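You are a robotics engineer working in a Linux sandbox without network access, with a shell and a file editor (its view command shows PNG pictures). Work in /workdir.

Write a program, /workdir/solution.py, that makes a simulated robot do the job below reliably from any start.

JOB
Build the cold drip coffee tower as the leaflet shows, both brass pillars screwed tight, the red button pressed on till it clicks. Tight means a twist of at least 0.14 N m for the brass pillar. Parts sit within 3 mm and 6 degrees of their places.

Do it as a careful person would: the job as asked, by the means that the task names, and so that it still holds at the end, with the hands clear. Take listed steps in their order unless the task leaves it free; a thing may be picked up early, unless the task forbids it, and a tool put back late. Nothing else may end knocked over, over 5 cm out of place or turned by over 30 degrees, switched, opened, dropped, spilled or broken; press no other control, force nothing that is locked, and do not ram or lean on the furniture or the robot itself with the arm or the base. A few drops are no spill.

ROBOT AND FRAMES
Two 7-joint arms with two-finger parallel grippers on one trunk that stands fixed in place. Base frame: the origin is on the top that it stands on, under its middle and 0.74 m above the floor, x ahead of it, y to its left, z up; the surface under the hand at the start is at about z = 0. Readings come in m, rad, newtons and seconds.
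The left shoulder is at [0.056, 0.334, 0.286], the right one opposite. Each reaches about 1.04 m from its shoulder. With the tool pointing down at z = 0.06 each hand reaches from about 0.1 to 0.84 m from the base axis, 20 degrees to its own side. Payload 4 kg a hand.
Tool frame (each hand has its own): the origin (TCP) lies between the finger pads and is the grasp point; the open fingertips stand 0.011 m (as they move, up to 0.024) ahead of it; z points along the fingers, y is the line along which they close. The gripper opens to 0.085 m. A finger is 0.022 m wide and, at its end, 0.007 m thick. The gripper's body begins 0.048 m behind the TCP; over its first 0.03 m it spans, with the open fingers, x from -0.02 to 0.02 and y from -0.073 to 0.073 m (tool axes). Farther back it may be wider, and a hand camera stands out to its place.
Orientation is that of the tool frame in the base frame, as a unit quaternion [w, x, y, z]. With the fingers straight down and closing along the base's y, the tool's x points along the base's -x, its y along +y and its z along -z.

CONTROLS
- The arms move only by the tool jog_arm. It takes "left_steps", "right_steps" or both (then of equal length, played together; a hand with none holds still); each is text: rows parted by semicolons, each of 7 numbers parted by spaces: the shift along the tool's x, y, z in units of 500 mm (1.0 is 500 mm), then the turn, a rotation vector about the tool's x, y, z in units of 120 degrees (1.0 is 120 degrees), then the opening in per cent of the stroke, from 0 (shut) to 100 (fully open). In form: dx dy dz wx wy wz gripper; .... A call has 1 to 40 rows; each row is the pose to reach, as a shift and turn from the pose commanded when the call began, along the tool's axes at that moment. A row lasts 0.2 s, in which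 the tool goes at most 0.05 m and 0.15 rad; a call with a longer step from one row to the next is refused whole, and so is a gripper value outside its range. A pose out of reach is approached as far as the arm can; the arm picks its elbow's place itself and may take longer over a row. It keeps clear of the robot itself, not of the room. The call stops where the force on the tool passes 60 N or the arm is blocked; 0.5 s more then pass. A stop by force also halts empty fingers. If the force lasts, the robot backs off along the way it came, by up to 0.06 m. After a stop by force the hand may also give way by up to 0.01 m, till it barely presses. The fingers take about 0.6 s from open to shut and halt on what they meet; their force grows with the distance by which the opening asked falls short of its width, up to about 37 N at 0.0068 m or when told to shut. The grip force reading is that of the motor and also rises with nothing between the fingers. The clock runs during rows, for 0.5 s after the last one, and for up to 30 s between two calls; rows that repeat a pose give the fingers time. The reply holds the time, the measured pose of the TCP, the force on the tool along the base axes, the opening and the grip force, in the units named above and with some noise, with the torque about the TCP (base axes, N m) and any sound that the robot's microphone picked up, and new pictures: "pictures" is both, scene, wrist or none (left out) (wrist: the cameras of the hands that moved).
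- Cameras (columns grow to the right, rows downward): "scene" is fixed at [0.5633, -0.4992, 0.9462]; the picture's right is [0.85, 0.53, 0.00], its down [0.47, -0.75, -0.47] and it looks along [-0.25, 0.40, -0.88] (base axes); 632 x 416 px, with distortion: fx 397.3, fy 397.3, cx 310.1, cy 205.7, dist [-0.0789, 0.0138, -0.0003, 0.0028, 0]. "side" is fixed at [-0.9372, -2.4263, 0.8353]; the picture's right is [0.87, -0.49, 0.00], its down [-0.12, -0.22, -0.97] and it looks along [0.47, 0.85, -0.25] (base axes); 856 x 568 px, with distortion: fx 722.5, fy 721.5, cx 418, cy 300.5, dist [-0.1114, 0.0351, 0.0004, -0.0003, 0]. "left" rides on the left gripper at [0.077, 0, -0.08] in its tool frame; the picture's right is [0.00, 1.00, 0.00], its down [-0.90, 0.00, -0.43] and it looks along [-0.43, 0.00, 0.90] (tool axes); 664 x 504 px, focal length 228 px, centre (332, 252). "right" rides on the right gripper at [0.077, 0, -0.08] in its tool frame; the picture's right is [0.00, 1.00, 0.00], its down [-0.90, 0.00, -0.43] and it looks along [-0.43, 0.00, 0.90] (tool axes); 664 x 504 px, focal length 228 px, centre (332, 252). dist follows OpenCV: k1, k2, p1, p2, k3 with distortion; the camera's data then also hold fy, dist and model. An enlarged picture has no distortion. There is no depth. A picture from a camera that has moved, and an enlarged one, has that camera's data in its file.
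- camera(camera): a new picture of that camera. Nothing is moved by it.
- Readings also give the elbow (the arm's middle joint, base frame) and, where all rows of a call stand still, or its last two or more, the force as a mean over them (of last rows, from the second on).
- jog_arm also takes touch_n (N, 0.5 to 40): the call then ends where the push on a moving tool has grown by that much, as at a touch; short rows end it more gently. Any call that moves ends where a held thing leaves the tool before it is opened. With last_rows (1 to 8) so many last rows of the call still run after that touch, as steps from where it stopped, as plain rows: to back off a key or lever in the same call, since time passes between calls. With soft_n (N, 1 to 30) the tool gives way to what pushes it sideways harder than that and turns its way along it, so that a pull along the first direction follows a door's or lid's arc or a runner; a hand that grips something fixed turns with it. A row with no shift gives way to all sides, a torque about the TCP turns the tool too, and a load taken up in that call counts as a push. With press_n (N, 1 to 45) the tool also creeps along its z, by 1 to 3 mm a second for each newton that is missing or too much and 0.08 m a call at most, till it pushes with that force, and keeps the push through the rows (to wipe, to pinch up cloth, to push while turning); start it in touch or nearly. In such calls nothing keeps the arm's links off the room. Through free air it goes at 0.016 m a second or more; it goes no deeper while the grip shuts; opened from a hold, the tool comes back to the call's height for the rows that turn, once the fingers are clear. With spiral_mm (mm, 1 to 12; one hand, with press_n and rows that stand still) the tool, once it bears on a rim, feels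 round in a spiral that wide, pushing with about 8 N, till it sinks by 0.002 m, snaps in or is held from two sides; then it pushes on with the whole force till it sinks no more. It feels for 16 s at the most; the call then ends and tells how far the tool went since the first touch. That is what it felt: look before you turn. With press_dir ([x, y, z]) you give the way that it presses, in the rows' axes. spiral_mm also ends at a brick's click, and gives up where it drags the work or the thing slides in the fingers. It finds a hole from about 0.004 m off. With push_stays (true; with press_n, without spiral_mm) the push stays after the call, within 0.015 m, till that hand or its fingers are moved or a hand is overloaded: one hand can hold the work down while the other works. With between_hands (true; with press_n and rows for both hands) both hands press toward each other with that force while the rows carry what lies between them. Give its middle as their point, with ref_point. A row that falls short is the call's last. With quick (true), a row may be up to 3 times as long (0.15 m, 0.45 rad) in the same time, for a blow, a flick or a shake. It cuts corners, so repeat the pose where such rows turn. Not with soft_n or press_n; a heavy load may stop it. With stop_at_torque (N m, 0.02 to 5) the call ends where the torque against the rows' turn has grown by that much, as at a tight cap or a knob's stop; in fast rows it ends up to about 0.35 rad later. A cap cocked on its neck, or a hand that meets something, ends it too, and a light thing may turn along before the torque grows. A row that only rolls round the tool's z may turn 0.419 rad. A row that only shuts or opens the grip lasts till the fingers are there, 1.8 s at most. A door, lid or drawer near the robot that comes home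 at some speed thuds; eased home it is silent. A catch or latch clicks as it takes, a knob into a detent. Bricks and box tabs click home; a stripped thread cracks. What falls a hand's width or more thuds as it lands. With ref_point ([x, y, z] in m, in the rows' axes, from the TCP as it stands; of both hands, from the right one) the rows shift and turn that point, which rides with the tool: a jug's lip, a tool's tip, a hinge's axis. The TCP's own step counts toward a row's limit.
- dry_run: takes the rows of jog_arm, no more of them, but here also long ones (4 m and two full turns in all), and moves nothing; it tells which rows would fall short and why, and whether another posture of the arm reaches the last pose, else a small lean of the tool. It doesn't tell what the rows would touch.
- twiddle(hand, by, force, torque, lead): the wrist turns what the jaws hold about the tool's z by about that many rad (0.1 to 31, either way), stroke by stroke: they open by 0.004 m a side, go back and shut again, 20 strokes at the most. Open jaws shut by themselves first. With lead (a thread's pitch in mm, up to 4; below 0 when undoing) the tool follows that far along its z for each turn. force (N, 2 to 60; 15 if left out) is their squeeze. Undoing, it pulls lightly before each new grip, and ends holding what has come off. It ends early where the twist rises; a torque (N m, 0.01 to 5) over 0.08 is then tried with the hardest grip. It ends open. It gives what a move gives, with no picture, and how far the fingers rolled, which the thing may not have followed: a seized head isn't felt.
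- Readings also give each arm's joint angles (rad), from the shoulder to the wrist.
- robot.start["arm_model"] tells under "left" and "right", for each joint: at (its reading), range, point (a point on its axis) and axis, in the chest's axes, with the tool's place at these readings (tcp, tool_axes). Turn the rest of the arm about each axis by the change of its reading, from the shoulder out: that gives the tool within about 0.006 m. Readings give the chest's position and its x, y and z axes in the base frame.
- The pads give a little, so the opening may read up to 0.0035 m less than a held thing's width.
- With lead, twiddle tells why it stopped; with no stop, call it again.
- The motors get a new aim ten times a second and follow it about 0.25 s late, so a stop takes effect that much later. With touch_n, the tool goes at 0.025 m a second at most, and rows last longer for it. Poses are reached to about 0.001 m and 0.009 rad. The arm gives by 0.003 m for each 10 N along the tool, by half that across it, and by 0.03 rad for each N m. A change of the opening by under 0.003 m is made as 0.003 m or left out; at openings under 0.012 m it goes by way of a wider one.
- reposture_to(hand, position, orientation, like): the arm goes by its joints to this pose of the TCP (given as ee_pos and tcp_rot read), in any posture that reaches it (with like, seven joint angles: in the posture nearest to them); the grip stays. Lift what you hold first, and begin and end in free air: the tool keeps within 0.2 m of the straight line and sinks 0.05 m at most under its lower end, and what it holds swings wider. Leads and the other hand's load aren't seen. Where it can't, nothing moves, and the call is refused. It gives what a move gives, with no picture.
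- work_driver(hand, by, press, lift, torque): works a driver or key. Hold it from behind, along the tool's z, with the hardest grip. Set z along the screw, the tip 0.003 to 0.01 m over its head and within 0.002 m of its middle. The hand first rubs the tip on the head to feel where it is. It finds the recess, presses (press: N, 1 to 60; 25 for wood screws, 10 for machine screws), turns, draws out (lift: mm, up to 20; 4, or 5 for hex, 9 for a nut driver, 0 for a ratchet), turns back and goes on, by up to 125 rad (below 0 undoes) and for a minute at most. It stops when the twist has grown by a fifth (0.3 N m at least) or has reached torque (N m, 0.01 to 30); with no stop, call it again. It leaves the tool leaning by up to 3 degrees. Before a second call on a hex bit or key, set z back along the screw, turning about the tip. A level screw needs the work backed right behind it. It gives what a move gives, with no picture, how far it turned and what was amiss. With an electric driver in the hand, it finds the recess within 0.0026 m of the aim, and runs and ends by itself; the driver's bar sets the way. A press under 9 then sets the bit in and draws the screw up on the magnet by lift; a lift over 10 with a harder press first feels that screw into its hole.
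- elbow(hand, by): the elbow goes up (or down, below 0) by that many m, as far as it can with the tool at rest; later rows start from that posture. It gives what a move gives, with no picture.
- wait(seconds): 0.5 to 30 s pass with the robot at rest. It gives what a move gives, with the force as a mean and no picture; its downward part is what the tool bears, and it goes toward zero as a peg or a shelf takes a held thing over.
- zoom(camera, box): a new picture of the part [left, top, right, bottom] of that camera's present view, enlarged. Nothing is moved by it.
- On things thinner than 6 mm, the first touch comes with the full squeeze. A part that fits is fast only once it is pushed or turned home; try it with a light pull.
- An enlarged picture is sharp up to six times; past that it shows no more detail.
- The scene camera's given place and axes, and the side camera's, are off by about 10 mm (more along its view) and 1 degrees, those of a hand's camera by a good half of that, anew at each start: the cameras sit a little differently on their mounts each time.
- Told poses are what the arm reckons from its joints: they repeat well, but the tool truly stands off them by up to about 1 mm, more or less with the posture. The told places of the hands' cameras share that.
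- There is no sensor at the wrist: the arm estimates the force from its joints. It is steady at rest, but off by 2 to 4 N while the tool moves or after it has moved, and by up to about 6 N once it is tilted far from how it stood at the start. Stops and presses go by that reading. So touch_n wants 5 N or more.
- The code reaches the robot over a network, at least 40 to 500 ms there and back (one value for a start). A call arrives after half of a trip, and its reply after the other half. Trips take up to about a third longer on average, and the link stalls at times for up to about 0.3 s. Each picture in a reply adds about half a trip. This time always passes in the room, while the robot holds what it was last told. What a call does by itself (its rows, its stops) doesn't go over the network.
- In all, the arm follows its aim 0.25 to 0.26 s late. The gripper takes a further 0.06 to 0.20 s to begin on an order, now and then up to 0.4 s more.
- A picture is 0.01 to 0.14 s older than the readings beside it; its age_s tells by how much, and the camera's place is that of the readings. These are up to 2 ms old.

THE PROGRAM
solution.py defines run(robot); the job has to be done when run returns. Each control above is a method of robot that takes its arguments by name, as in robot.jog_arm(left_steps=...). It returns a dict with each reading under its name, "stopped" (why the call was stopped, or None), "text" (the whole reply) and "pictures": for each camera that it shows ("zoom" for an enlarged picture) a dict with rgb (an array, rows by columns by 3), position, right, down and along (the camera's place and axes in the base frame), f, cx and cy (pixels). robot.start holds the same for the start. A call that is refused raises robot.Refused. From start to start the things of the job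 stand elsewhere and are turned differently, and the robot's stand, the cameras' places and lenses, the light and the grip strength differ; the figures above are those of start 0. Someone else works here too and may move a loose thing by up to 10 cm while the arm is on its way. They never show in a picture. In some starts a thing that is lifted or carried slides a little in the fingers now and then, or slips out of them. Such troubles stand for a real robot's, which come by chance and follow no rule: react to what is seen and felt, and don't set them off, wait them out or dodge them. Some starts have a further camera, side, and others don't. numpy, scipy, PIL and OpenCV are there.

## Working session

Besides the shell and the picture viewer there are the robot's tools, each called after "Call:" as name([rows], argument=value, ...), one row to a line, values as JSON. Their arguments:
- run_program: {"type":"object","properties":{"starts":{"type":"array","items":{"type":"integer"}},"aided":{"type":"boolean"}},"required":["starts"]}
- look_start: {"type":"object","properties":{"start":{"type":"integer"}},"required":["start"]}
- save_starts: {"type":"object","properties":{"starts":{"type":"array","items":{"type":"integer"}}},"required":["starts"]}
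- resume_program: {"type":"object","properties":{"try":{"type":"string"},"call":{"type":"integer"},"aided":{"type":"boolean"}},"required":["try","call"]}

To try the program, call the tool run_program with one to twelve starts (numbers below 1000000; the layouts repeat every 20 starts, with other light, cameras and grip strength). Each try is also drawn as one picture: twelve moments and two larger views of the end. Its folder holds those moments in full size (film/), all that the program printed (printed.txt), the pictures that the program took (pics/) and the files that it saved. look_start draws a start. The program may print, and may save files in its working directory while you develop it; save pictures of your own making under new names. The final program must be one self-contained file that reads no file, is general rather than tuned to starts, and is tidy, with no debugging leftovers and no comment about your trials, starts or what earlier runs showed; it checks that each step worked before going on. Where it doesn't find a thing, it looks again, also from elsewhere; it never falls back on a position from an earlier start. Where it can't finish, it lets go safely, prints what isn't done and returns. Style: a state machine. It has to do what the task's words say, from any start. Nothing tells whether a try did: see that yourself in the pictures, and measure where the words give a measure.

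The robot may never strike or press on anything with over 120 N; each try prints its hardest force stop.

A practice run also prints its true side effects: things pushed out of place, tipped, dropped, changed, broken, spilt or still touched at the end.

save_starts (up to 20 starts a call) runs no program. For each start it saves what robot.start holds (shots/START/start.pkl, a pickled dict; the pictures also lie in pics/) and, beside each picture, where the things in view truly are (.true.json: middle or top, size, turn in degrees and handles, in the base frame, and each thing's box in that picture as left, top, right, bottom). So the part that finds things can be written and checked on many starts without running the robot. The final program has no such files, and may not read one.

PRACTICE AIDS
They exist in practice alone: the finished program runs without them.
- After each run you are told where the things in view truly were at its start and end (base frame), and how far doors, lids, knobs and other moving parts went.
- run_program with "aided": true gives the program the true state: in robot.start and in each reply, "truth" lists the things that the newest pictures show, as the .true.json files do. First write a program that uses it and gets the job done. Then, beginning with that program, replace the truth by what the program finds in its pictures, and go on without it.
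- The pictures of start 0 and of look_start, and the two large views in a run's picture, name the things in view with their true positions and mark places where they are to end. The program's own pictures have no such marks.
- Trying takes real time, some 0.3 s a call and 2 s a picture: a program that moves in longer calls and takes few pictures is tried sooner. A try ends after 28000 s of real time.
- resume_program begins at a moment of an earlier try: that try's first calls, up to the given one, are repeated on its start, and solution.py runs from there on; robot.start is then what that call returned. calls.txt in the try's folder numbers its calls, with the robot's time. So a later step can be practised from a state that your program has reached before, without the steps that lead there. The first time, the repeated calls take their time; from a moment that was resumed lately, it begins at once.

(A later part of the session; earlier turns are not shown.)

```bash
cd /workdir; grep -E "refit_tower|^(align|insert|screw)|twiddle|spiral" runs/034_start154/log.txt | cut -c1-230 | head -50; echo; grep -c spiral runs/034_start*/log.txt; grep -E "!!|REFUSED|GONE|SLID" runs/034_start*/log.txt | cut -c1-200
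```

```text
align coaster left #41 t81.2 real396 cpu68 mb300
  fit#43 refit_tower base[277.1  97.1  -1.3] lean[0. 0.] yaw 10.1 d[0.4 0.8 0.2] tool-d[-0.8  0.2 -0.2] ev[0.62]
insert coaster left #48 t89.3 real424 cpu69 mb300
align carafe left #85 t175.1 real577 cpu83 mb300
  fit#87 refit_tower base[275.7  96.9  -1.1] lean[0. 0.] yaw 9.9 d[-1.3 -0.2  0.2] tool-d[-1.1  0.8 -0.2] ev[0.67]
insert carafe left #92 t183.0 real604 cpu84 mb300
align collar right #112 t213.3 real671 cpu87 mb300
  fit#114 refit_tower base[276.8  96.6  -0.7] lean[0. 0.] yaw 9.9 d[ 1.  -0.3  0.4] tool-d[ 1.1 -0.2 -0.4] ev[0.7]
insert collar right #119 t218.9 real693 cpu87 mb300
align lower deck left #139 t247.4 real755 cpu89 mb300
  fit#141 refit_tower base[276.8  97.   -0.6] lean[0. 0.] yaw 9.9 d[-0.   0.5  0.1] tool-d[ 0.1 -0.5 -0.1] ev[0.52]
insert lower deck left #148 t252.9 real777 cpu90 mb300
align first pillar left #167 t282.6 real839 cpu92 mb300
  fit#169 refit_tower deck[277.   96.8  99.4] lean[0. 0.] yaw 9.9 d[ 0.1  0.1 -0.1] tool-d[ 0.1 -0.   0.1] ev[0.72]
insert first pillar left #174 t287.4 real857 cpu93 mb300
screw first pillar left #176 t291.7 real866 cpu93 mb300
  #177 t355.2 twiddle {'hand': 'left', 'by': 31, 'force': 20, 'torque': 0.2, 'lead': 1.5} p[219.6  86.1 164.6] F[-0.5, 1.5, 0.8] w27.5 g0.0 fingers rolled: 17.977 | strokes: 6
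  #178 t403.7 twiddle {'hand': 'left', 'by': 31, 'force': 20, 'torque': 0.2, 'lead': 1.5} p[219.4  86.6 163.3] F[2.0, 2.3, 1.1] w27.5 g0.1 fingers rolled: 7.121 | strokes: 5 | stopped: the twist at the wrist rose to the torque ask
align second pillar left #195 t427.1 real1170 cpu96 mb300
  fit#197 refit_tower deck[276.3  96.6  99.4] lean[0. 0.] yaw 9.6 d[-0.8 -0.2  0. ] tool-d[-0.1  0.8 -0. ] ev[0.68]
insert second pillar left #202 t434.7 real1195 cpu97 mb300
screw second pillar left #204 t439.1 real1203 cpu97 mb300
  #205 t500.7 twiddle {'hand': 'left', 'by': 31, 'force': 20, 'torque': 0.2, 'lead': 1.5} p[333.6 106.5 164.8] F[0.1, 1.5, -0.1] w27.5 g0.1 fingers rolled: 16.057 | strokes: 6
  #206 t552.2 twiddle {'hand': 'left', 'by': 31, 'force': 20, 'torque': 0.2, 'lead': 1.5} p[334.2 106.7 163.3] F[1.2, 0.9, -0.5] w26.7 g0.1 fingers rolled: 8.762 | strokes: 5 | stopped: the twist at the wrist rose to the torque as
align chamber right #225 t589.4 real1493 cpu100 mb300
  fit#227 refit_tower deck[277.4  96.3  99.4] lean[0. 0.] yaw 9.6 d[ 1.1 -0.4  0. ] tool-d[ 1.2 -0.3 -0. ] ev[0.72]
insert chamber right #232 t597.4 real1516 cpu101 mb300
align filter right #252 t628.2 real1573 cpu104 mb300
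  fit#254 refit_tower deck[277.4  96.4  99.4] lean[0. 0.] yaw 9.7 d[0.  0.1 0. ] tool-d[-0.1 -0.1 -0. ] ev[0.55]
insert filter right #260 t635.1 real1593 cpu105 mb300
align spreader right #278 t665.4 real1646 cpu108 mb300
  fit#280 refit_tower deck[277.7  96.2  99.5] lean[0. 0.] yaw 9.7 d[ 0.3 -0.2  0. ] tool-d[ 0.4  0.  -0. ] ev[0.56]
insert spreader right #285 t671.5 real1665 cpu108 mb300
align upper deck left #305 t698.7 real1715 cpu109 mb300
  fit#307 refit_tower deck[276.5  96.7  99.5] lean[0. 0.] yaw 9.7 d[-1.2  0.5 -0. ] tool-d[-1.1 -0.7 -0. ] ev[0.22]
  fit#308 refit_tower deck[277.5  96.6  99.7] lean[0. 0.] yaw 9.9 d[-0.3  0.5  0.3] tool-d[-0.2 -0.5 -0.3] ev[0.43]
  fit#309 refit_tower deck[276.5  96.6  99.6] lean[0. 0.] yaw 9.7 d[-1.  -0.1 -0.1] tool-d[-1.  -0.1  0.1] ev[0.24]
insert upper deck left #316 t704.8 real1736 cpu110 mb300
align first finial right #335 t739.4 real1801 cpu117 mb300
  fit#337 refit_tower deck[277.1  96.5 174.1] lean[0. 0.] yaw 9.9 d[ 0.7 -0.2 -0.2] tool-d[ 0.6 -0.4  0.2] ev[0.71]
insert first finial right #342 t743.5 real1816 cpu117 mb300
  #347 t755.9 jog_arm {'press_n': 10, 'spiral_mm': 3, 'press_dir': [-0.0031766984673594575, 1.73038635040918e-05, 0.9999949541309814]} p[217.3  85.8 209.1] F[-0.6, 1.8, -0.5] w18.1 g38.0 the right tool went since the first touch: 
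align second finial left #365 t781.2 real1899 cpu120 mb300
  fit#367 refit_tower deck[273.8 100.3 174.1] lean[0. 0.] yaw 12.2 d[-3.3  3.8 -0.1] tool-d[-1.8 -4.7  0. ] ev[0.48]
insert second finial left #372 t786.3 real1915 cpu121 mb300
align seat right #391 t815.7 real1973 cpu123 mb300
  fit#393 refit_tower deck[274.5 100.2 174. ] lean[0. 0.] yaw 13.2 d[ 0.7 -0.1 -0.1] tool-d[ 0.6 -0.3  0. ] ev[0.74]
insert seat right #400 t822.4 real1994 cpu124 mb300
align rod right #418 t852.1 real2050 cpu126 mb300
  fit#420 refit_tower deck[274.1 100.1 174. ] lean[0. 0.] yaw 13.2 d[-0.4 -0.1 -0.1] tool-d[-0.2  0.3  0.1] ev[0.59]

runs/034_start151/log.txt:0
runs/034_start152/log.txt:0
runs/034_start153/log.txt:0
runs/034_start154/log.txt:1
runs/034_start155/log.txt:1
runs/034_start156/log.txt:0
runs/034_start157/log.txt:1
runs/034_start158/log.txt:0
runs/034_start159/log.txt:0
runs/034_start160/log.txt:0
runs/034_start152/log.txt:  load#124 deck[372.9  -4.3 156.5] lean[-0.3  0.1] yaw 76.5 tool-d[ 0.2 -0.1  4.6] -0.4:[0.21] -4.6:[0.74] -5.3:[0.74] SLID
runs/034_start154/log.txt:  !! Trouble it doesn't show from just before the fingers
runs/034_start155/log.txt:  load#121 deck[376.2  69.9 155. ] lean[-0.1  0.3] yaw 84.7 tool-d[-0.   0.2  7.6] 0.1:[0.24] -7.0:[0.76] -7.6:[0.76] SLID
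runs/034_start156/log.txt:  !! Trouble it doesn't show from just before the fingers
runs/034_start156/log.txt:  !! Slip the finial slipped out of the fingers
runs/034_start157/log.txt:  load#380 seat[228.1  99.9 235.6] lean[ 0.  -0.2] tool-d[-2.1 -0.1  3.9] -0.1:[0.38] -4.4:[0.51] -10.5:[0.32] SLID
runs/034_start157/log.txt:  load#386 seat[276.6  59.5 194.4] lean[-0.6  0.2] tool-d[ 3.5 -0.4 -3.5] 4.9:[0.58, 0.49] 4.8:[0.57, 0.51] 4.9:[0.58, 0.49] 4.9:[0.58, 0.5] -8.6:[0.36, 0.05] SLID
runs/034_start159/log.txt:  !! Slip the pillar slipped out of the fingers
runs/034_start159/log.txt:  load#258 filter[ 420.5 -194.    41.5] lean[-1.7  1.7] tool-d[ 2.1 -0.1  6.8] -0.0:[0.02] -6.8:[0.25] SLID
runs/034_start159/log.txt:  !! Slip the filter slipped out of the fingers
runs/034_start159/log.txt:  load#440 rod[ 415.4 -337.1   17.8] lean[-0.1 -0.2] tool-d[ 0.   0.3 30.2] -30.2:[0.41] SLID
runs/034_start160/log.txt:  load#285 deck[236.4  87.9 229.9] lean[0.  0.3] yaw -89.1 tool-d[0.1 0.1 6.5] 0.6:[0.18] -6.5:[0.69] -7.0:[0.69] SLID
runs/034_start160/log.txt:  !! Trouble it doesn't show from just before the fingers
runs/034_start160/log.txt:  load#383 seat[257.5 106.3 238.8] lean[ 0.1 -0.2] tool-d[-0.   0.5  3.2] -0.6:[0.38] -3.2:[0.63] -4.6:[0.57] SLID
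```

```bash
cd /workdir; grep -n -A45 "!! Slip" runs/034_start159/log.txt | cut -c1-190 | head -110
```

```text
184:  !! Slip the pillar slipped out of the fingers
185-recover second pillar left #177 t366.0 real1052 cpu79 mb302
186-search second pillar left #179 t368.0 real1055 cpu79 mb302
187-  fit#185 find_anew pillar[430.4 242.7   7.7] lean[0. 0.] d[ 2.5  0.4 -0.2] tool-d[1.6 2.  0.2] ev[0.03, 0.0]
188-  search pillar 0.55 pillar[363.5 206.8   8.7] lean[ 0.  -0.1] [14s]
189-  near 0.53 pillar[363.4 206.8   8.8] lean[ 0.1 -0.1]
190-== approach second pillar left #186 t374.0 real1102 cpu94 mb302
191-  plan left yaw -110 open 42 q [ 0.35  0.27 -0.03  2.11  0.01  0.76 -1.62]
192-locate second pillar left #188 t394.3 real1112 cpu96 mb302
193-  fit#190 refind pillar[363.3 206.9   7.9] lean[0. 0.] d[-0.1  0.  -0.1] tool-d[ 0.  -0.1  0.1] ev[0.72]
194-  near 0.72 pillar[363.3 206.8   7.8] lean[0. 0.]
195-  fit#190 refind pillar[363.4 207.2  94.8] lean[ 0. -0.] d[ 0.1  0.3 -0.1] tool-d[ 0.3 -0.   0.1] ev[0.34]
196-pick second pillar left #190 t394.3 real1116 cpu96 mb302
197-  fit#192 measure_part pillar[363.3 206.8   7.9] lean[0. 0.] d[ 0.  -0.  -0.1] tool-d[-0.   0.   0.1] ev[0.71]
198-  #194 t400.1 jog_arm {'touch_n': 12} p[363.  207.2  62.1] F[-0.3, 1.6, 1.1] w41.5 g0.1 
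199-  grip 17.5
200-carry second pillar left #196 t402.9 real1130 cpu96 mb302
201-  load#197 pillar[362.9 206.7  48.4] lean[0. 0.] tool-d[-0. -0.  0.] -0.2:[0.63] -0.8:[0.64] -7.7:[0.28] -15.1:[0.15] -25.6:[0.13] -32.8:[0.14]
202-  yaw -130 q [ 0.71  0.09 -0.27  1.81  0.02  1.26 -1.86] grip 17.5
203-align second pillar left #198 t406.4 real1139 cpu97 mb302
204-  load#199 pillar[247.5  60.6 242.8] lean[ 0.  -0.2] tool-d[ 0. -0. -0.] 0.0:[0.47] -0.4:[0.47] -7.4:[0.27] -16.8:[0.14] -25.7:[0.11] -32.4:[0.1]
205-  fit#200 refit_tower deck[279.3  48.7  99.8] lean[0. 0.] yaw 83.1 d[-0.5 -0.4  0.1] tool-d[-0.6 -0.1 -0.1] ev[0.78]
206-  fit#201 measure_mate base[278.8  48.   -0.1] lean[0. 0.] yaw 83.3 d[-0.2 -1.   0. ] tool-d[-0.9  0.5 -0. ] ev[0.55]
207-  #204 t414.2 jog_arm {'touch_n': 7.0} p[286.  105.2 183.3] F[-2.7, -0.2, 0.2] w17.5 g29.7 
208-  fit#206 side_view deck[280.3  49.1 100.1] lean[0. 0.] yaw 83.1 d[0.9 0.4 0.3] tool-d[ 0.9  0.5 -0.3] ev[0.35]
209-  load#206 pillar[285.7 105.3 129. ] lean[-0.2 -0.3] tool-d[ 0.2 -0.1  0.1] -0.1:[0.49, 0.39] -0.1:[0.49, 0.39] 0.7:[0.32, 0.39] -0.3:[0.47, 0.38] -7.4:[0.27, 0.22] -15.0:[0.14, 0.11] -2
210-insert second pillar left #206 t414.2 real1164 cpu98 mb302
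211-  #207 t415.8 jog_arm {'touch_n': 12} p[285.9 105.3 177.8] F[-1.3, 0.2, 0.7] w17.5 g29.4 
212-  #208 t418.2 jog_arm {'touch_n': 7.0} p[286.1 106.  167.1] F[-0.4, -0.1, 1.5] w17.5 g29.9 stopped in row 8 (left hand): TOUCH
213-  RESULT second pillar off [0.2 0.3 4.9]
214-screw second pillar left #208 t418.2 real1172 cpu98 mb302
215-  #209 t481.9 twiddle {'hand': 'left', 'by': 31, 'force': 20, 'torque': 0.2, 'lead': 1.5} p[286.1 105.7 163.7] F[-1.1, -0.1, 1.3] w27.6 g0.0 fingers rolled: 17.977 | strokes: 6
216-  #210 t530.8 twiddle {'hand': 'left', 'by': 31, 'force': 20, 'torque': 0.2, 'lead': 1.5} p[285.5 106.6 162.4] F[-1.4, -1.9, 0.0] w26.8 g0.1 fingers rolled: 7.313 | strokes: 5 | stopped:
217-release second pillar left #210 t530.8 real1405 cpu98 mb302
218-verify second pillar left #212 t533.5 real1409 cpu98 mb302
219-  fit#215 side_view deck[280.1  49.2 100.2] lean[0. 0.] yaw 83.1 d[0.8 0.4 0.3] tool-d[-0.4 -0.8 -0.3] ev[0.41]
220-  fit#215 inspect pillar[285.8 104.5 107.9] lean[-0.1  1.1] d[ 0.3 -1.   0. ] tool-d[ 1.  -0.2 -0. ] ev[0.29, 0.67]
221-== approach chamber left #215 t534.9 real1414 cpu98 mb302
222-  plan left yaw 100 open 66 q [ 1.06  0.81 -0.58  1.29  0.48  1.04 -0.29]
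223-locate chamber left #220 t563.2 real1453 cpu106 mb302
224-  fit#222 refind chamber[ 185.7 -277.2    0. ] lean[0. 0.] d[-0.2  1.3  0. ] tool-d[-1.3 -0.  -0.2] ev[0.65]
225-  near 0.65 chamber[ 185.7 -277.2   -0.1] lean[0. 0.]
226-  fit#222 refind chamber[ 186.1 -278.6   52. ] lean[ 0. -0.] d[ 0.4 -1.4 -0. ] tool-d[ 1.4 -0.1  0.2] ev[0.3]
227-pick chamber left #222 t563.2 real1457 cpu106 mb302
228-  fit#224 measure_part chamber[ 185.6 -276.7   -0. ] lean[0. 0.] d[-0.2  0.6 -0. ] tool-d[-0.6  0.1 -0.1] ev[0.65]
229-  #226 t568.3 jog_arm {'touch_n': 12} p[ 185.3 -275.2   44.5] F[-1.4, 1.1, 1.6] w66.5 g0.0 
--
265:  !! Slip the filter slipped out of the fingers
266-recover filter right #259 t617.2 real1569 cpu111 mb302
267-search filter right #261 t619.4 real1572 cpu111 mb302
268-  fit#266 find_anew filter[ 419.2 -191.9    7.9] lean[0. 0.] d[ 0.1  0.5 -0.1] tool-d[0.5 0.1 0.1] ev[0.55, 0.46]
269-== approach filter right #266 t623.8 real1584 cpu112 mb302
270-  plan right yaw -110 open 36 q [-0.07  0.45 -0.6   1.92  0.33  0.87  0.53]
271-locate filter right #267 t626.9 real1588 cpu113 mb302
272-  fit#269 refind filter[ 419.1 -192.5    8. ] lean[0. 0.] d[-0.1 -0.6  0. ] tool-d[-0.6  0.1 -0. ] ev[0.62]
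273-  near 0.63 filter[ 419.1 -192.6    7.9] lean[0. 0.]
274-  fit#269 refind filter[ 421.1 -189.2   51.9] lean[ 0. -0.] d[ 2.   3.3 -0.2] tool-d[3.8 0.8 0.2] ev[0.01]
275-pick filter right #269 t626.9 real1591 cpu113 mb302
276-  fit#271 measure_part filter[ 419.3 -192.5    8. ] lean[0. 0.] d[0.2 0.  0. ] tool-d[ 0.1  0.1 -0. ] ev[0.69]
277-  #273 t630.9 jog_arm {'touch_n': 12} p[ 419.5 -192.6   66.8] F[0.1, -1.1, 0.6] w35.5 g0.0 
278-  grip 12.0
279-carry filter right #275 t633.3 real1601 cpu113 mb302
280-  load#276 filter[ 419.1 -192.8   48.2] lean[ 0.2 -0. ] tool-d[-0. -0.  0.] -0.2:[0.51] -1.5:[0.46]
281-  yaw -90 q [ 0.35  0.3  -0.81  1.66  0.24  1.27  0.36] grip 12.0
282-align filter right #277 t636.9 real1609 cpu114 mb302
283-  load#278 filter[279.1  -9.9 229.7] lean[-0.1 -0. ] tool-d[-0. -0.  0.] 0.1:[0.55] -0.9:[0.49]
284-  fit#279 refit_tower deck[280.4  48.4  99.9] lean[0. 0.] yaw 83.1 d[ 0.9 -1.3  0.1] tool-d[-1.3  0.9 -0.1] ev[0.58]
285-  fit#280 measure_mate chamber[280.1  48.8  93.9] lean[0. 0.] d[-0.1  0.4 -0. ] tool-d[ 0.4 -0.1  0. ] ev[0.69]
286-  #282 t642.5 jog_arm {'touch_n': 7.0} p[279.8  48.4 213.1] F[0.3, 0.0, 1.5] w12.0 g30.9 
287-  fit#284 side_view deck[279.4  49.1 100.5] lean[0. 0.] yaw 83.1 d[-1.   0.7  0.6] tool-d[ 0.7 -1.  -0.6] ev[0.56]
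288-  load#284 filter[280.3  48.3 154.3] lean[-0.1  0.1] tool-d[-0.5  0.2 -0.1] 0.1:[0.57, 0.38] 0.1:[0.57, 0.38] 1.0:[0.56, 0.39] 0.2:[0.55, 0.4]
289-insert filter right #284 t642.5 real1627 cpu115 mb302
290-  #285 t644.0 jog_arm {'touch_n': 12} p[279.6  48.4 207.5] F[0.3, 0.0, 1.7] w12.0 g31.0 
291-  #286 t648.4 jog_arm {'touch_n': 7.0} p[279.9  48.4 171.6] F[-0.5, -0.4, 1.3] w12.0 g30.8 
292-  RESULT filter off [ 0.2 -0.6 14.9]
293-release filter right #286 t648.4 real1636 cpu115 mb302
294-verify filter right #288 t651.0 real1639 cpu115 mb302
295-  fit#291 side_view deck[279.5  49.  100.4] lean[0. 0.] yaw 83.1 d[-0.9  0.6  0.5] tool-d[ 0.6 -0.9 -0.5] ev[0.58]
296-  fit#291 inspect filter[280.2  48.1  97.8] lean[0.1 0.4] d[ 0.1 -0.7 -0. ] tool-d[-0.7  0.1  0. ] ev[0.59, 0.21]
297-== approach spreader right #291 t652.4 real1644 cpu115 mb302
298-  #292 t654.3 elbow {'hand': 'right', 'by': 0.013542738460926906} p[279.7  48.3 238.9] F[1.3, 1.3, 0.0] w85.2 g0.0 
299-  plan right yaw 90 open 70 q [ 0.33  0.75  0.27  1.26 -0.19  1.16 -1.62]
300-locate spreader right #293 t662.4 real1657 cpu117 mb302
301-  fit#295 refind spreader[ 620.6 -220.9    0.1] lean[0. 0.] d[-0.4  1.5  0.1] tool-d[-1.5  0.4 -0.1] ev[0.54]
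302-  near 0.54 spreader[ 620.6 -220.9   -0. ] lean[0. 0.]
303-  near 0.54 spreader[ 620.6 -220.8   -0.3] lean[-0.   0.1]
304-  fit#295 refind spreader[ 620.1 -219.1   14.2] lean[ 0. -0.] d[-0.6  1.8  0.1] tool-d[-1.8  0.6 -0.1] ev[0.21]
305-pick spreader right #295 t662.4 real1661 cpu117 mb302
306-  fit#297 measure_part spreader[ 620.2 -221.5   -0.1] lean[0. 0.] d[-0.5 -0.6 -0.1] tool-d[0.6 0.5 0.1] ev[0.38]
307-  #299 t666.9 jog_arm {'touch_n': 12} p[ 619.8 -221.1   27.2] F[0.7, -0.7, 1.4] w70.3 g0.1 
308-  grip 45.6
309-carry spreader right #301 t669.8 real1673 cpu117 mb302
310-  load#302 spreader[ 619.9 -222.    39.9] lean[0.1 0.1] tool-d[0. 0. 0.] 0.5:[0.22] 0.2:[0.23]
```

```bash
cd /workdir; grep -B12 -A8 "spiral_mm" runs/034_start154/log.txt | cut -c1-420; echo ------; grep -B12 -A8 "spiral_mm" runs/034_start155/log.txt | cut -c1-420; echo ------;  grep -B14 -A8 "spiral_mm" runs/034_start157/log.txt | cut -c1-420; echo; grep -h -A1 "spiral_mm" runs/03[02]_start*/log.txt | cut -c1-20,120-460
```

```text
align first finial right #335 t739.4 real1801 cpu117 mb300
  load#336 finial[180.7 133.1 229. ] lean[-0.3  0.2] tool-d[ 0. -0. -0.] -0.4:[0.64] -1.0:[0.63] -8.9:[0.02]
  fit#337 refit_tower deck[277.1  96.5 174.1] lean[0. 0.] yaw 9.9 d[ 0.7 -0.2 -0.2] tool-d[ 0.6 -0.4  0.2] ev[0.71]
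  fit#338 measure_mate pillar[220.2  86.2 107.4] lean[0. 0.] d[ 0.4 -0.6 -0. ] tool-d[0.7 0.1 0. ] ev[0.79]
  #340 t743.5 jog_arm {'touch_n': 7.0} p[220.6  86.7 229.6] F[2.8, 1.0, -0.3] w18.1 g37.9 
  fit#342 side_view deck[277.   96.2 174.7] lean[0. 0.] yaw 9.9 d[-0.1 -0.3  0.6] tool-d[ 0.1  0.3 -0.6] ev[0.59]
  load#342 finial[220.7  86.4 202.5] lean[ 0.4 -0.2] tool-d[0.4 0.  0. ] -0.0:[0.58, 0.28] -0.0:[0.58, 0.28] 5.1:[0.28, -0.02] -0.0:[0.56, 0.28] -8.5:[-0.01, -0.09]
insert first finial right #342 t743.5 real1816 cpu117 mb300
  #343 t745.3 jog_arm {'touch_n': 12} p[219.   86.9 224.5] F[1.8, 0.6, -1.0] w18.1 g37.6 
  #344 t746.2 jog_arm {'touch_n': 12} p[219.3  87.  224.9] F[1.8, 0.7, -1.0] w18.1 g38.0 
  #345 t747.8 jog_arm {'touch_n': 7.0} p[219.7  86.8 220.4] F[2.1, -0.3, -0.1] w18.1 g37.9 stopped in row 5 (right hand): TOUCH
  load#346 finial[220.   86.6 193.3] lean[-0.  -0.3] tool-d[ 0. -0.  0.] 0.2:[0.59] -0.2:[0.6] -7.7:[0.01]
  #347 t755.9 jog_arm {'press_n': 10, 'spiral_mm': 3, 'press_dir': [-0.0031766984673594575, 1.73038635040918e-05, 0.9999949541309814]} p[217.3  85.8 209.1] F[-0.6, 1.8, -0.5] w18.1 g38.0 the right tool went since the first touch: [-0.0023, -0.0011, 0.0001] | stopped in row 3 (right hand): it sank and bears again, or is held from two sides; the commanded pose is now the measured one
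  RESULT first finial off [-2.4 -0.3 -0.2]
release first finial right #347 t755.9 real1853 cpu118 mb300
verify first finial right #349 t758.3 real1857 cpu118 mb300
  fit#352 side_view deck[274.5  96.2 173.4] lean[0. 0.] yaw 9.9 d[-2.6 -0.3 -0.7] tool-d[-1.5  2.2  0.7] ev[0.49]
  fit#352 inspect finial[220.1  83.5 182.3] lean[-0.3  0.7] d[-0.  -2.7  0.1] tool-d[ 2.1  1.8 -0.2] ev[0.39, 0.63]
== approach second finial right #352 t760.0 real1863 cpu118 mb300
  plan left yaw -140 open 42 q [ 0.01  0.23 -0.25  2.18  0.09  0.74 -1.01]
locate second finial left #354 t767.8 real1872 cpu119 mb300
------
  yaw -90 q [ 0.25  0.04 -0.21  2.   -0.31  0.99 -1.88] grip 17.5
align second finial left #338 t703.2 real1796 cpu101 mb301
  load#339 finial[326.1 103.5 241. ] lean[-0.1 -0.1] tool-d[0. 0. 0.] -0.2:[0.67] -0.5:[0.69] -8.7:[-0.02]
  fit#340 refit_tower deck[320.6 106.2 173.8] lean[0. 0.] yaw 84.7 d[-0.5  0.6 -0.3] tool-d[ 0.7 -0.5  0.1] ev[0.59]
  fit#341 measure_mate pillar[325.4 164.2 107.1] lean[0. 0.] d[-0.2 -0.1  0. ] tool-d[-0.1 -0.2  0. ] ev[0.67]
  #343 t707.4 jog_arm {'touch_n': 7.0} p[325.7 166.4 230. ] F[-1.0, 0.1, 0.2] w17.5 g23.8 
  fit#345 side_view deck[320.3 105.3 172.9] lean[0. 0.] yaw 84.7 d[-0.3 -0.9 -0.9] tool-d[-0.6 -0.3  1.1] ev[0.59]
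  load#345 finial[325.5 163.1 201.2] lean[-0.1  0.1] tool-d[-0.5 -0.3  0.8] -0.6:[0.73, 0.61] -0.6:[0.74, 0.62] 4.2:[0.43, -0.07] -0.6:[0.74, 0.62] -6.2:[-0.04, -0.07]
insert second finial left #345 t707.4 real1813 cpu101 mb301
  #346 t709.1 jog_arm {'touch_n': 12} p[325.2 167.4 225.3] F[-0.5, -0.1, 0.4] w17.5 g23.9 
  #347 t710.7 jog_arm {'touch_n': 7.0} p[325.4 167.9 221.8] F[-1.6, 0.7, 0.9] w17.5 g23.7 stopped in row 5 (left hand): TOUCH
  load#348 finial[325.2 164.5 193. ] lean[-0.1  0.2] tool-d[-0.  0. -0.] 0.1:[0.73] -0.1:[0.75] -6.9:[-0.02]
  #349 t713.7 jog_arm {'press_n': 10, 'spiral_mm': 3, 'press_dir': [0.2949308533952792, -0.0025424064332184807, 0.9555152159359163]} p[325.6 168.1 210.1] F[-0.5, 0.9, 0.5] w17.5 g23.9 the left tool went since the first touch: [-0.0001, 0.0003, -0.0115] | stopped in row 3 (left hand): it sank and bears again, or is held from two sides; the commanded pose is now the measured one
  RESULT second finial off [-0.   0.5 -0.6]
release second finial left #349 t713.7 real1833 cpu102 mb301
verify second finial left #351 t716.0 real1837 cpu102 mb301
  fit#354 side_view deck[320.1 105.3 173. ] lean[0. 0.] yaw 84.7 d[-0.4 -0.9 -0.8] tool-d[-0.6 -0.4  1.1] ev[0.57]
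  fit#354 inspect finial[325.6 164.5 181.5] lean[-0.1  0.1] d[ 0.2  0.2 -0.4] tool-d[0.3 0.2 0.3] ev[0.78, 0.73]
== approach seat left #354 t717.4 real1842 cpu102 mb301
  plan right yaw 90 open 44 q [-0.07  0.36  0.07  1.97 -0.04  0.82 -1.41]
locate seat right #356 t724.7 real1852 cpu103 mb301
------
  load#177 pillar[439.8 259.8  48.6] lean[-0.1  0.1] tool-d[ 0.  0. -0.] -0.3:[0.69] -1.2:[0.72] -8.9:[0.29] -17.4:[0.18] -26.4:[0.22] -29.5:[0.21]
  yaw 80 q [-0.06 -0.12 -0.64  1.98 -0.08  1.26  1.19] grip 17.6
align second pillar left #178 t377.6 real1075 cpu81 mb302
  load#179 pillar[254.1 169.6 243.1] lean[0.1 0. ] tool-d[-0. -0.  0.] 0.0:[0.49] -0.7:[0.51] -8.9:[0.16] -17.1:[0.09] -26.0:[0.09] -33.1:[0.09]
  fit#180 refit_tower deck[275.7  61.2  99.3] lean[0. 0.] yaw 121.8 d[-0.  -0.2 -0.1] tool-d[ 0.2 -0.   0.1] ev[0.74]
  fit#181 measure_mate base[276.2  60.4  -0.6] lean[0. 0.] yaw 121.8 d[ 0.5 -0.4 -0. ] tool-d[ 0.3 -0.6  0. ] ev[0.55]
  #183 t384.8 jog_arm {'touch_n': 7.0} p[246.2 110.3 182.2] F[0.8, -1.0, -0.3] w17.6 g15.7 
  fit#185 side_view deck[275.3  60.7  99.9] lean[0. 0.] yaw 121.8 d[-0.4 -0.4  0.5] tool-d[ 0.5  0.3 -0.5] ev[0.66]
  load#185 pillar[246.7 110.  128.6] lean[-0.4 -0.5] tool-d[ 0.1 -0.3 -0.3] 0.3:[0.43, 0.5] 0.3:[0.43, 0.48] 2.5:[0.33, 0.29] 0.2:[0.44, 0.49] -6.1:[0.16, -0.03] -19.8:[0.05, 0.13] -21.2:[0.05, 0.21] -34.0:[0.06, 0.12]
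insert second pillar left #185 t384.8 real1099 cpu82 mb302
  #186 t386.4 jog_arm {'touch_n': 12} p[245.4 111.4 177.3] F[0.7, -0.8, -0.2] w17.6 g16.3 
  #187 t387.2 jog_arm {'touch_n': 12} p[246.1 110.4 176.9] F[0.8, -0.7, 0.1] w17.6 g16.4 
  #188 t388.6 jog_arm {'touch_n': 7.0} p[246.1 109.4 174.5] F[0.8, -0.8, 2.5] w17.6 g16.7 stopped in row 4 (left hand): TOUCH
  load#189 pillar[246.2 109.  120.9] lean[ 0.  -0.2] tool-d[ 0.  0. -0.] 0.1:[0.41] -1.4:[0.45] -8.4:[0.14] -16.7:[0.09] -24.8:[0.06] -32.5:[0.07]
  #190 t392.2 jog_arm {'press_n': 10, 'spiral_mm': 3, 'press_dir': [-0.007490357131129288, -0.0028441838286763317, 0.9999679020690599]} p[243.9 110.5 166.7] F[0.0, -0.8, 2.0] w17.6 g15.6 the left tool went since the first touch: [-0.002, 0.0007, -0.0078] | stopped in row 3 (left hand): it sank and bears again, or is held from two sides; the commanded pose is now the measured one
  RESULT second pillar off [-1.5  0.2  5.7]
screw second pillar left #190 t392.2 real1119 cpu82 mb302
  #191 t453.4 twiddle {'hand': 'left', 'by': 31, 'force': 20, 'torque': 0.2, 'lead': 1.5} p[244.2 109.8 163.6] F[-0.3, -0.5, 0.8] w28.1 g0.1 fingers rolled: 16.057 | strokes: 6
  #192 t505.9 twiddle {'hand': 'left', 'by': 31, 'force': 20, 'torque': 0.2, 'lead': 1.5} p[243.9 109.1 162.3] F[0.1, -0.9, -0.8] w28.1 g0.0 fingers rolled: 8.954 | strokes: 5 | stopped: the twist at the wrist rose to the torque asked for
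release second pillar left #192 t505.9 real1372 cpu82 mb302
verify second pillar left #194 t508.6 real1376 cpu82 mb302
  fit#197 side_view deck[275.2  60.9 100.1] lean[0. 0.] yaw 121.8 d[-0.4 -0.3  0.7] tool-d[-0.1 -0.5 -0.7] ev[0.66]
  fit#197 inspect pillar[244.6 109.4 107.1] lean[-0.3  0. ] d[-1.  -0.3 -0.3] tool-d[-0.  -1.   0.3] ev[0.48, 0.57]

  #336 t706.6 jog_ar99858193530331]} p[314.9  47.5 208.4] F[0.3, 1.4, 3.5] w17.6 g28.2 the left tool went since the first touch: [-0.0004, 0.0003, -0.0115] | stopped in row 3 (left hand): it sank and bears again, or is held from two sides; the commanded pose is now the measured one
  RESULT first finia
--
  #364 t740.3 jog_ar8731379816]} p[326.3 166.1 210.1] F[1.0, 2.1, 0.1] w17.6 g26.7 the left tool went since the first touch: [-0.0003, 0.0004, -0.0115] | stopped in row 3 (left hand): it sank and bears again, or is held from two sides; the commanded pose is now the measured one
  RESULT second fini
--
  #76 t162.5 jog_arm2252467611]} p[299.8  64.   60.1] F[0.2, -0.6, 3.7] w55.6 g32.3 the right tool went since the first touch: [0.001, 0.0015, -0.0033] | stopped in row 3 (right hand): it sank and bears again, or is held from two sides; the commanded pose is now the measured one
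  RESULT carafe off 
```

```bash
cd /workdir; cat dev/tail_drop.py; cat /tmp/dropcfg.py; grep -hE "DROP|OUTCOME" runs/031_start*/log.txt | cut -c1-170; cat src/k_plans.py
```

```text
# ======== dev only: forced drops ========
import random, os
_NAMES={'coaster':'coaster','carafe':'glass carafe','collar':'collar','deck':'deck','finial':'finial','chamber':'chamber','filter':'filter','spreader':'spreader','seat':'seat','rod':'rod','tank':'water tank','lid':'lid','pillar':'brass pillar','button':'button'}
_SKIP={'coaster':['carafe','collar'],'carafe':['collar'],'chamber':['filter','spreader'],'seat':['rod','tank','lid','button'],'rod':['lid','button'],'tank':['lid','button'],'lid':['button']}
_D=dict(step=None,row=None,state=None,truth=[],dropped=False); _get=Rec.__getattr__
def _getattr(s,n):
    g=_get(s,n)
    def f(**k):
        b=_B[0]; hit=False
        if n=='jog_arm' and b.arm.load and _D['row'] is not None and _D['state'] in('pick','carry') and b.arm.side+'_steps' in k:
            key=b.arm.side+'_steps'; rows=[r.split() for r in k[key].split(';')]
            if isinstance(_D['row'],float) and _D['state']=='carry': _D['row']=int(_D['row']*len(rows))
            if isinstance(_D['row'],int):
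                if _D['row']<len(rows):
                    i=_D['row']; rows=(rows+rows[-1:]*2)[:min(40,i+3)]
                    rows=[r if j<i else r[:6]+[str(min(100,(b.arm.opening+.008)/FULL_OPENING*100))] for j,r in enumerate(rows)]
                    k={**k,key:';'.join(' '.join(r) for r in rows)}; hit=True; _D['row']=None; _D['dropped']=True
                else: _D['row']-=len(rows)
        o=g(**k)
        if hit: b.arm.asked=b.arm.opening+.008; o={**o,'stopped':'the held thing left the tool'}; log(f'  DROP {b.step.name} #{s.n} {_D["state"]} row {i} at {_mm(o[b.arm.side+"_ee_pos"])}')
        if o.get('truth') and b.step and n in('zoom','camera'):
            t=[(tuple(np.round(np.array(t['centre'])*1000).astype(int).tolist()),t.get('tilt'),t.get('yaw')) for t in o['truth'] if _NAMES[b.step.kind] in t['name'] and 'centre' in t]
            if t and t!=_D['truth'] and _D['dropped'] and not b.arm.load: log('  TRUTH',t)
            _D['truth']=t or _D['truth']
        return o
    return f
Rec.__getattr__=_getattr
def _dstate(name):
    g=getattr(Builder,name)
    def f(b):
        global STEPS
        _D['state']=name
        if name=='finish' and b.step and b.step.name not in b.scene.tower:
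            log('OUTCOME',b.step.name,'FAILED',_D['truth'])
            if b.step.kind not in('deck','pillar'):
                STEPS=tuple(s for s in STEPS if s is not b.step and s.name not in _SKIP.get(b.step.name,()))
                if b.arm.load:
                    try: b.set_down()
                    except Trouble: b.arm.load=None; b.arm.grip(FULL_OPENING)
                b.tries=-1; b.scene.lost_at=None; b.step=None; _D['step']=None
                return State.CHOOSE
        o=g(b)
        if name=='choose' and b.step is not _D['step']:
            if _D['step']: log('OUTCOME',_D['step'].name,'ok' if _D['dropped'] else 'plain')
            _D.update(step=b.step,dropped=False,truth=[],row=None if random.random()>DROP.get(b.step.kind,DROP['*']) else random.randint(1,6) if random.random()<DROP.get('early',.55) else .85*random.random())
        return o
    setattr(Builder,name,f)
for _s in State:
    if _s is not State.DONE: _dstate(_s.name.lower())
DROP={'*':0.0,'early':0.0,'carafe':.7,'collar':.3,'pillar':.2,'chamber':.6,'filter':.9,'spreader':.3,'seat':.2,'rod':.6,'tank':.6,'lid':.7,'button':.9}
OUTCOME coaster plain
  DROP carafe #72 carry row 8 at [ 289.4 -218.4  179.9]
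OUTCOME carafe ok
  DROP collar #118 carry row 0 at [ 359.1 -160.8  157.6]
OUTCOME collar ok
OUTCOME lower deck plain
OUTCOME first pillar plain
OUTCOME second pillar plain
  DROP chamber #252 carry row 7 at [134.8  -9.2 265.4]
OUTCOME chamber ok
  DROP filter #302 carry row 1 at [ 282.2 -235.9  190.1]
OUTCOME filter FAILED [((324, -267, 20), 106, 69.0)]
OUTCOME spreader plain
OUTCOME upper deck plain
OUTCOME first finial plain
OUTCOME second finial plain
  DROP seat #435 carry row 1 at [ 348.6 -319.8  232.1]
OUTCOME seat ok
OUTCOME rod plain
  DROP tank #523 carry row 7 at [ 326.5 -272.3  244.9]
OUTCOME tank ok
  DROP lid #567 carry row 16 at [ 239.3 -207.8  249.7]
OUTCOME lid ok
  DROP button #616 carry row 7 at [ 376.7 -206.4  239.1]
OUTCOME coaster plain
  DROP carafe #77 carry row 7 at [143.1  90.  214.9]
OUTCOME carafe ok
OUTCOME collar plain
OUTCOME lower deck plain
  DROP first pillar #210 carry row 2 at [312.1 183.8 188.3]
OUTCOME first pillar ok
OUTCOME second pillar plain
  DROP chamber #287 carry row 8 at [240.7  33.4 324.7]
OUTCOME chamber ok
  DROP filter #334 carry row 4 at [ 233.8 -101.6  226.4]
OUTCOME filter FAILED [((232, -250, 20), 106, 5.0)]
OUTCOME spreader plain
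OUTCOME upper deck plain
OUTCOME first finial plain
OUTCOME second finial plain
OUTCOME seat plain
  DROP rod #584 carry row 5 at [ 299.5 -303.7  344.2]
OUTCOME rod FAILED [((316, -337, 50), 0, -86.0)]
  DROP tank #683 carry row 10 at [ 120.4 -220.4  119.1]
OUTCOME tank FAILED [((119, -220, 64), 0, -158.0)]
OUTCOME coaster plain
  DROP carafe #72 carry row 4 at [ 258.6 -203.6  220.4]
OUTCOME carafe FAILED [((405, -300, 40), 73, -57.0)]
OUTCOME lower deck plain
OUTCOME first pillar plain
OUTCOME second pillar plain
OUTCOME chamber plain
  DROP filter #379 carry row 1 at [ 393.8 -186.6  189. ]
OUTCOME filter ok
OUTCOME spreader plain
OUTCOME upper deck plain
OUTCOME first finial plain
OUTCOME second finial plain
OUTCOME seat plain
OUTCOME rod plain
  DROP tank #583 carry row 15 at [245.6  36.5 312.7]
OUTCOME tank ok
  DROP lid #630 carry row 9 at [ 469.5 -329.4  206.3]
OUTCOME lid ok
  DROP button #678 carry row 11 at [332.3 -74.3 273.3]
OUTCOME coaster plain
  DROP carafe #70 carry row 1 at [132.4 -16.2 166.4]
OUTCOME carafe ok
OUTCOME collar plain
OUTCOME lower deck plain
OUTCOME first pillar plain
OUTCOME second pillar plain
OUTCOME chamber plain
  DROP filter #255 carry row 1 at [ 269.7 -192.8  189.4]
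OUTCOME filter ok
OUTCOME spreader plain
OUTCOME upper deck plain
OUTCOME first finial plain
OUTCOME second finial plain
OUTCOME seat plain
  DROP rod #430 carry row 8 at [ 261.6 -151.   343.1]
OUTCOME rod ok
  DROP tank #482 carry row 7 at [251.1  41.4 293.7]
OUTCOME tank ok
  DROP lid #574 carry row 12 at [193.5 147.7 326.3]
OUTCOME lid FAILED [((126, 230, 10), 180, 33.0)]
OUTCOME coaster plain
  DROP carafe #69 carry row 1 at [271.6 -53.1 170.3]
OUTCOME carafe ok
OUTCOME collar plain
OUTCOME lower deck plain
OUTCOME first pillar plain
  DROP second pillar #214 carry row 4 at [368.2 212.4 232.5]
OUTCOME second pillar ok
  DROP chamber #306 carry row 1 at [ 319.3 -159.9  246.5]
OUTCOME chamber ok
  DROP filter #524 carry row 1 at [ 404.3 -231.2  188.9]
OUTCOME filter ok
  DROP spreader #568 carry row 7 at [ 364.8 -151.5  203.8]
OUTCOME spreader ok
OUTCOME upper deck plain
OUTCOME first finial plain
OUTCOME second finial plain
OUTCOME seat plain
OUTCOME rod plain
OUTCOME tank plain
  DROP lid #775 carry row 0 at [455.8  -6.8 183.1]
OUTCOME lid ok
  DROP button #823 carry row 10 at [269.   11.5 302.8]
OUTCOME coaster plain
  DROP carafe #71 carry row 4 at [169.5 173.3 215.6]
OUTCOME carafe FAILED [((-62, 57, 28), 0, 143.0)]
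OUTCOME lower deck plain
  DROP first pillar #264 carry row 9 at [277.1  65.1 234.4]
OUTCOME first pillar ok
OUTCOME second pillar plain
OUTCOME chamber plain
OUTCOME filter plain
OUTCOME spreader plain
OUTCOME upper deck plain
OUTCOME first finial plain
OUTCOME second finial plain
  DROP seat #583 carry row 1 at [  81.6 -138.1  252. ]
OUTCOME seat ok
  DROP rod #634 carry row 7 at [290.  -81.4 265.4]
OUTCOME rod ok
  DROP tank #708 carry row 7 at [ 287.6 -328.   367.8]
OUTCOME tank ok
OUTCOME lid plain
  DROP button #782 carry row 3 at [ 481.  -233.7  308. ]
OUTCOME coaster plain
OUTCOME carafe plain
OUTCOME collar plain
OUTCOME lower deck plain
OUTCOME first pillar plain
OUTCOME second pillar plain
  DROP chamber #204 carry row 6 at [ 425.  -200.1  324.2]
OUTCOME chamber ok
  DROP filter #273 carry row 23 at [ 354.2 -125.5  348.8]
OUTCOME filter ok
  DROP spreader #320 carry row 4 at [450.9 -96.9 258.4]
OUTCOME spreader ok
OUTCOME upper deck plain
OUTCOME first finial plain
OUTCOME second finial plain
OUTCOME seat plain
OUTCOME rod plain
  DROP tank #516 carry row 10 at [258.7  37.7 335.1]
OUTCOME tank FAILED [((325, 55, 294), 2, -142.0)]
OUTCOME coaster plain
OUTCOME carafe plain
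OUTCOME collar plain
OUTCOME lower deck plain
  DROP first pillar #154 carry row 7 at [251.9 102.5 234.3]
OUTCOME first pillar ok
OUTCOME second pillar plain
OUTCOME chamber plain
  DROP filter #302 carry row 3 at [ 323.4 -126.9  221.8]
OUTCOME filter ok
OUTCOME spreader plain
OUTCOME upper deck plain
OUTCOME first finial plain
OUTCOME second finial plain
OUTCOME seat plain
  DROP rod #488 carry row 9 at [239.7 -91.5 280.8]
OUTCOME rod FAILED [((177, -50, 3), 90, -94.0)]
  DROP tank #553 carry row 2 at [ 97.3 -63.7 249.2]
OUTCOME coaster plain
  DROP carafe #69 carry row 0 at [376.6 -78.6 182.9]
OUTCOME carafe ok
OUTCOME collar plain
OUTCOME lower deck plain
OUTCOME first pillar plain
OUTCOME second pillar plain
  DROP chamber #229 carry row 0 at [ 309.3 -194.5  207.9]
OUTCOME chamber ok
  DROP filter #273 carry row 2 at [ 389.1 -155.4  205.7]
OUTCOME filter ok
OUTCOME spreader plain
OUTCOME upper deck plain
OUTCOME first finial plain
OUTCOME second finial plain
OUTCOME seat plain
OUTCOME rod plain
  DROP tank #476 carry row 18 at [309.3  16.5 367.4]
OUTCOME tank ok
  DROP lid #525 carry row 17 at [299.9  53.4 371.8]
OUTCOME lid ok
  DROP button #651 carry row 3 at [ 319.1 -279.5  184.4]
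OUTCOME coaster plain
OUTCOME carafe plain
OUTCOME collar plain
OUTCOME lower deck plain
  DROP first pillar #168 carry row 2 at [408.7 177.3 234.1]
OUTCOME first pillar ok
OUTCOME second pillar plain
OUTCOME chamber plain
  DROP filter #271 carry row 2 at [ 328.  -203.9  200.1]
OUTCOME filter ok
OUTCOME spreader plain
OUTCOME upper deck plain
OUTCOME first finial plain
OUTCOME second finial plain
OUTCOME seat plain
OUTCOME rod plain
OUTCOME tank plain
  DROP lid #523 carry row 4 at [ 221.9 -105.9  333.8]
OUTCOME lid FAILED [((271, -82, 10), 180, 100.0)]


# --------------------------------------------------------- choosing the grips

LEANS = np.radians([0, -8, 8, -17, 17, -32, 32, 45, -55, -72, -90])
LEANS_IF_LYING = np.radians([-44, -63, -108, -122, -135])
OFF_CENTRE = 0, -0.03, 0.03, -0.062, 0.062
LET_GO = 0.012
FIRST_LIFT = 0.04
ON_ITS_SIDE, ON_ITS_HEAD = 1.0, 2.4


class Stance(NamedTuple):
    """How the hand stands to a part: its lean from the part's axis, how far along the part from its usual grip,
    and the least gap that the boxes round it keep from other things."""
    lean: float
    along: float
    gap: float


class Plan(NamedTuple):
    """How a part is to be taken: the hand's pose in the part's frame, its stance, and its opening on the way there."""
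    hold: Pose
    stance: Stance
    opening: float


def stances_to(part):
    """The stances to try. A part that lies on its side has more of them, and a long one is also taken by its foot.
    There are none where it stands on its head and its brim covers its grip."""
    if part.pose.tilt > ON_ITS_HEAD and 2 * part.shape.radius > GRIPS[part.kind].width * MM + LET_GO:
        return []
    leans, shifts = LEANS, (0,) if part.shape.round else OFF_CENTRE
    if part.shape.round and ON_ITS_SIDE < part.pose.tilt < ON_ITS_HEAD:
        leans = *LEANS, *LEANS_IF_LYING
        shifts = (0, -GRIPS[part.kind].tips * MM) if part.kind in ("pillar", "rod") else (0,)
    return [Stance(*each) for each in itertools.product(leans, shifts, (ROOMY, SNUG))]


def hold_on(part, spin, lean):
    """The tool's pose in the frame of a part that it grips, spun about the part's axis and leaning from it.

    A part on its head is taken from its other end; a slim one by the middle of the tips, so that it can be laid down.
    """
    grip, axes, inverted = GRIPS[part.kind], tool_axes(spin, lean), part.pose.tilt > ON_ITS_HEAD
    aside = 0 if inverted and grip.width < 22 else np.clip(lean / 0.5, -1, 1) * 7 * MM
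    past = np.interp(abs(lean), [0.8, np.pi / 2], [0, 6 * MM])
    tips = np.array([aside, 0, finger_reach(grip.width * MM) - past])
    hold = Pose(UP * (grip.tips + 4.5 * abs(np.sin(lean))) * MM - axes @ tips, axes)
    return hold.turned(EX * np.pi * inverted, UP * (grip.tips + grip.top) / 2 * MM)


def bites(part, hold):
    """Whether enough of the part lies between the pads."""
    grip = GRIPS[part.kind]
    line = hold.local(UP * np.arange(max(grip.tips, 0) + 0.5, grip.top)[:, None] * MM)
    between = np.abs(line / MM - (0, 0, finger_reach(grip.width * MM) / MM - 18.5)) < (11.5, 2, 18.5)
    return between.all(axis=1).sum() >= min(10, len(line) * (0.3 if part.pose.tilt > ON_ITS_HEAD else 0.55))


def spins_of(part):
    """The turns about a part's axis that make no difference to it."""
    if not part.shape.round:
        return 0, np.pi
    return np.arctan2(part.pose.R[2, 1], part.pose.R[2, 0]) + np.radians(np.arange(0, 360, 10))


def drawn_back(pose, height):
    """The pose, drawn back along its fingers until their tips are at a height."""
    return pose.moved(backward(pose) * max(0, height + 0.025 - pose.p[2]))


def picked_up(part, grasp, share=1):
    """The hand's pose after a share of the first lift: straight up, or with a fallen part back along the fingers."""
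    return grasp.moved(share * FIRST_LIFT * (backward(grasp) if part.pose.tilt > ON_ITS_SIDE else UP))


def lookout_over(part, hold):
    """The pose from which the hand sees a part, and then goes straight to it."""
    return drawn_back(part.pose * hold, max(TRAVEL_HEIGHT, part.top + 0.03))


def turning(arm, goal):
    """What it costs the arm to turn its hand to a pose: the turn itself, and nearness to the wrist's limit."""
    reach = goal.p - arm.chain.hand * goal.axis - arm.chain.shoulder
    yaw = Pose(R=shortest_turn(goal.axis, -UP) @ goal.R @ POINTING_DOWN).yaw
    wrist = wrap(yaw - np.arctan2(reach[1], reach[0]) - np.pi) * -arm.outward[1]
    return 0.4 * abs(wrist - arm.posture[6]) + 3 * max(0, abs(wrist) - 2.1)


def best_first(costed, count=24):
    return [each for _, each in sorted(costed, key=lambda pair: pair[0])[:count]]


def grips(room, part, stance, misses=()):
    """The ways to take the part that leave the hand room, the best first; those like an earlier miss come late."""
    def floor(pose):
        return hand_corners(pose, width)[:, 2].min() - MM

    arm, width, plans = room.arm, GRIPS[part.kind].width * MM, []
    shift = stance.along * (UP if part.shape.round else EX)
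    for spin in spins_of(part):
        grasp = part.pose * hold_on(part, spin, stance.lean).moved(shift)
        lifts = max(0, MM - room.headroom(grasp, width)) + np.arange(7) * MM if grasp.axis[2] < -0.5 else ()
        lift = next((up for up in lifts if room.gap(grasp.lifted(up), width, floor=floor(grasp) + up) > stance.gap), None)
        if lift is None:
            continue
        grasp = grasp.lifted(lift)
        hold = part.pose.inverse() * grasp
        if not bites(part, hold.moved(-shift)) or not room.reaches(grasp):
            continue
        missed = sum(tried is arm and abs(plan.hold.R[:, 1] @ hold.R[:, 1]) > 0.9 for tried, plan in misses)
        way_in = [grasp, *arm.line(grasp, lookout_over(part, hold), 0.025)]
        gap_out = min(room.gap(picked_up(part, grasp, share), width, floor=floor(grasp)) for share in (0, 0.5, 1))
        for slack in (0.024, 0.012, 0.007):
            opening = min(width + slack, FULL_OPENING)
            gap = min(gap_out, *(room.gap(pose, opening, floor=floor(grasp)) for pose in way_in))
            if gap > stance.gap and room.headroom(grasp, opening) > 0:
                cost = turning(arm, grasp) + 150 * (0.024 - slack) + 300 * (lift - min(gap, 0.015)) + 5 * missed
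                plans.append((cost, Plan(hold, stance, opening)))
                break
    return best_first(plans)


def placings(room, load, place, floor=0.0):
    """The poses of the hand, with a load at a place, that leave it room, the best first.

    The hand goes no lower than the floor.
    """
    arm, width, found = room.arm, GRIPS[load.kind].width * MM, []
    for spin in spins_of(load.at(upright(place.p))):
        hand = place.turned(UP * spin) * load.pose.inverse()
        low = hand.lifted(max(0, floor - finger_tips(hand, width)))
        if low.axis[2] > 0.05 or room.headroom(low, width) < 0.5 * MM or not room.reaches(low):
            continue
        gap = min(room.gap(low.lifted(up), opening, floor=hand_corners(low, width)[:, 2].min() + 2 * MM)
                  for up in (0, 0.015, 0.03, 0.06) for opening in (width, width + LET_GO))
        if gap > ROOMY:
            found.append((turning(arm, hand) - 400 * min(gap, 0.012), hand))
    return best_first(found)


def laid_down(load, place):
    """The pose in which a load lies on its side at a place, with the hand above it."""
    tilt = min(load.shape.fallen_tilts(), key=lambda tilt: abs(tilt - np.pi / 2))
    x, y, _ = load.pose.inverse().axis
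    lying = load.at(Pose(R=turn(EY * tilt) @ turn(-UP * np.arctan2(y, x))))
    return lying.pose.moved(place - [*lying.middle[:2], lying.bottom - MM])


def free_places(scene, arm, part):
    """A few level places to put a part on: far from other things, most of all from tall ones, and from each other,
    within the arm's reach and best within both arms'."""
    places = ground_grid((0.14, scene.low[1] + 0.1), scene.high - 0.08, 0.02).reshape(-1, 3)
    places[:, 2] = support_height(scene.fixed, places, "part")
    room, room_above = scene.clearance(part, places), scene.clearance(part, places, 0.08)
    handy = [np.abs(norm((places - each.chain.shoulder)[:, :2]) - 0.47) < 0.16 for each in (arm, arm.other)]
    cost = norm(places - part.middle) - 8 * np.minimum(room, 0.06) - 8 * np.minimum(room_above, 0.16) - 0.3 * handy[1]
    usable, chosen = (room > 0.03) & handy[0], []
    for place in places[usable][np.argsort(cost[usable])]:
        if len(chosen) < 6 and all(norm(place - other) > 0.06 for other in chosen):
            chosen.append(place)
    return chosen
```

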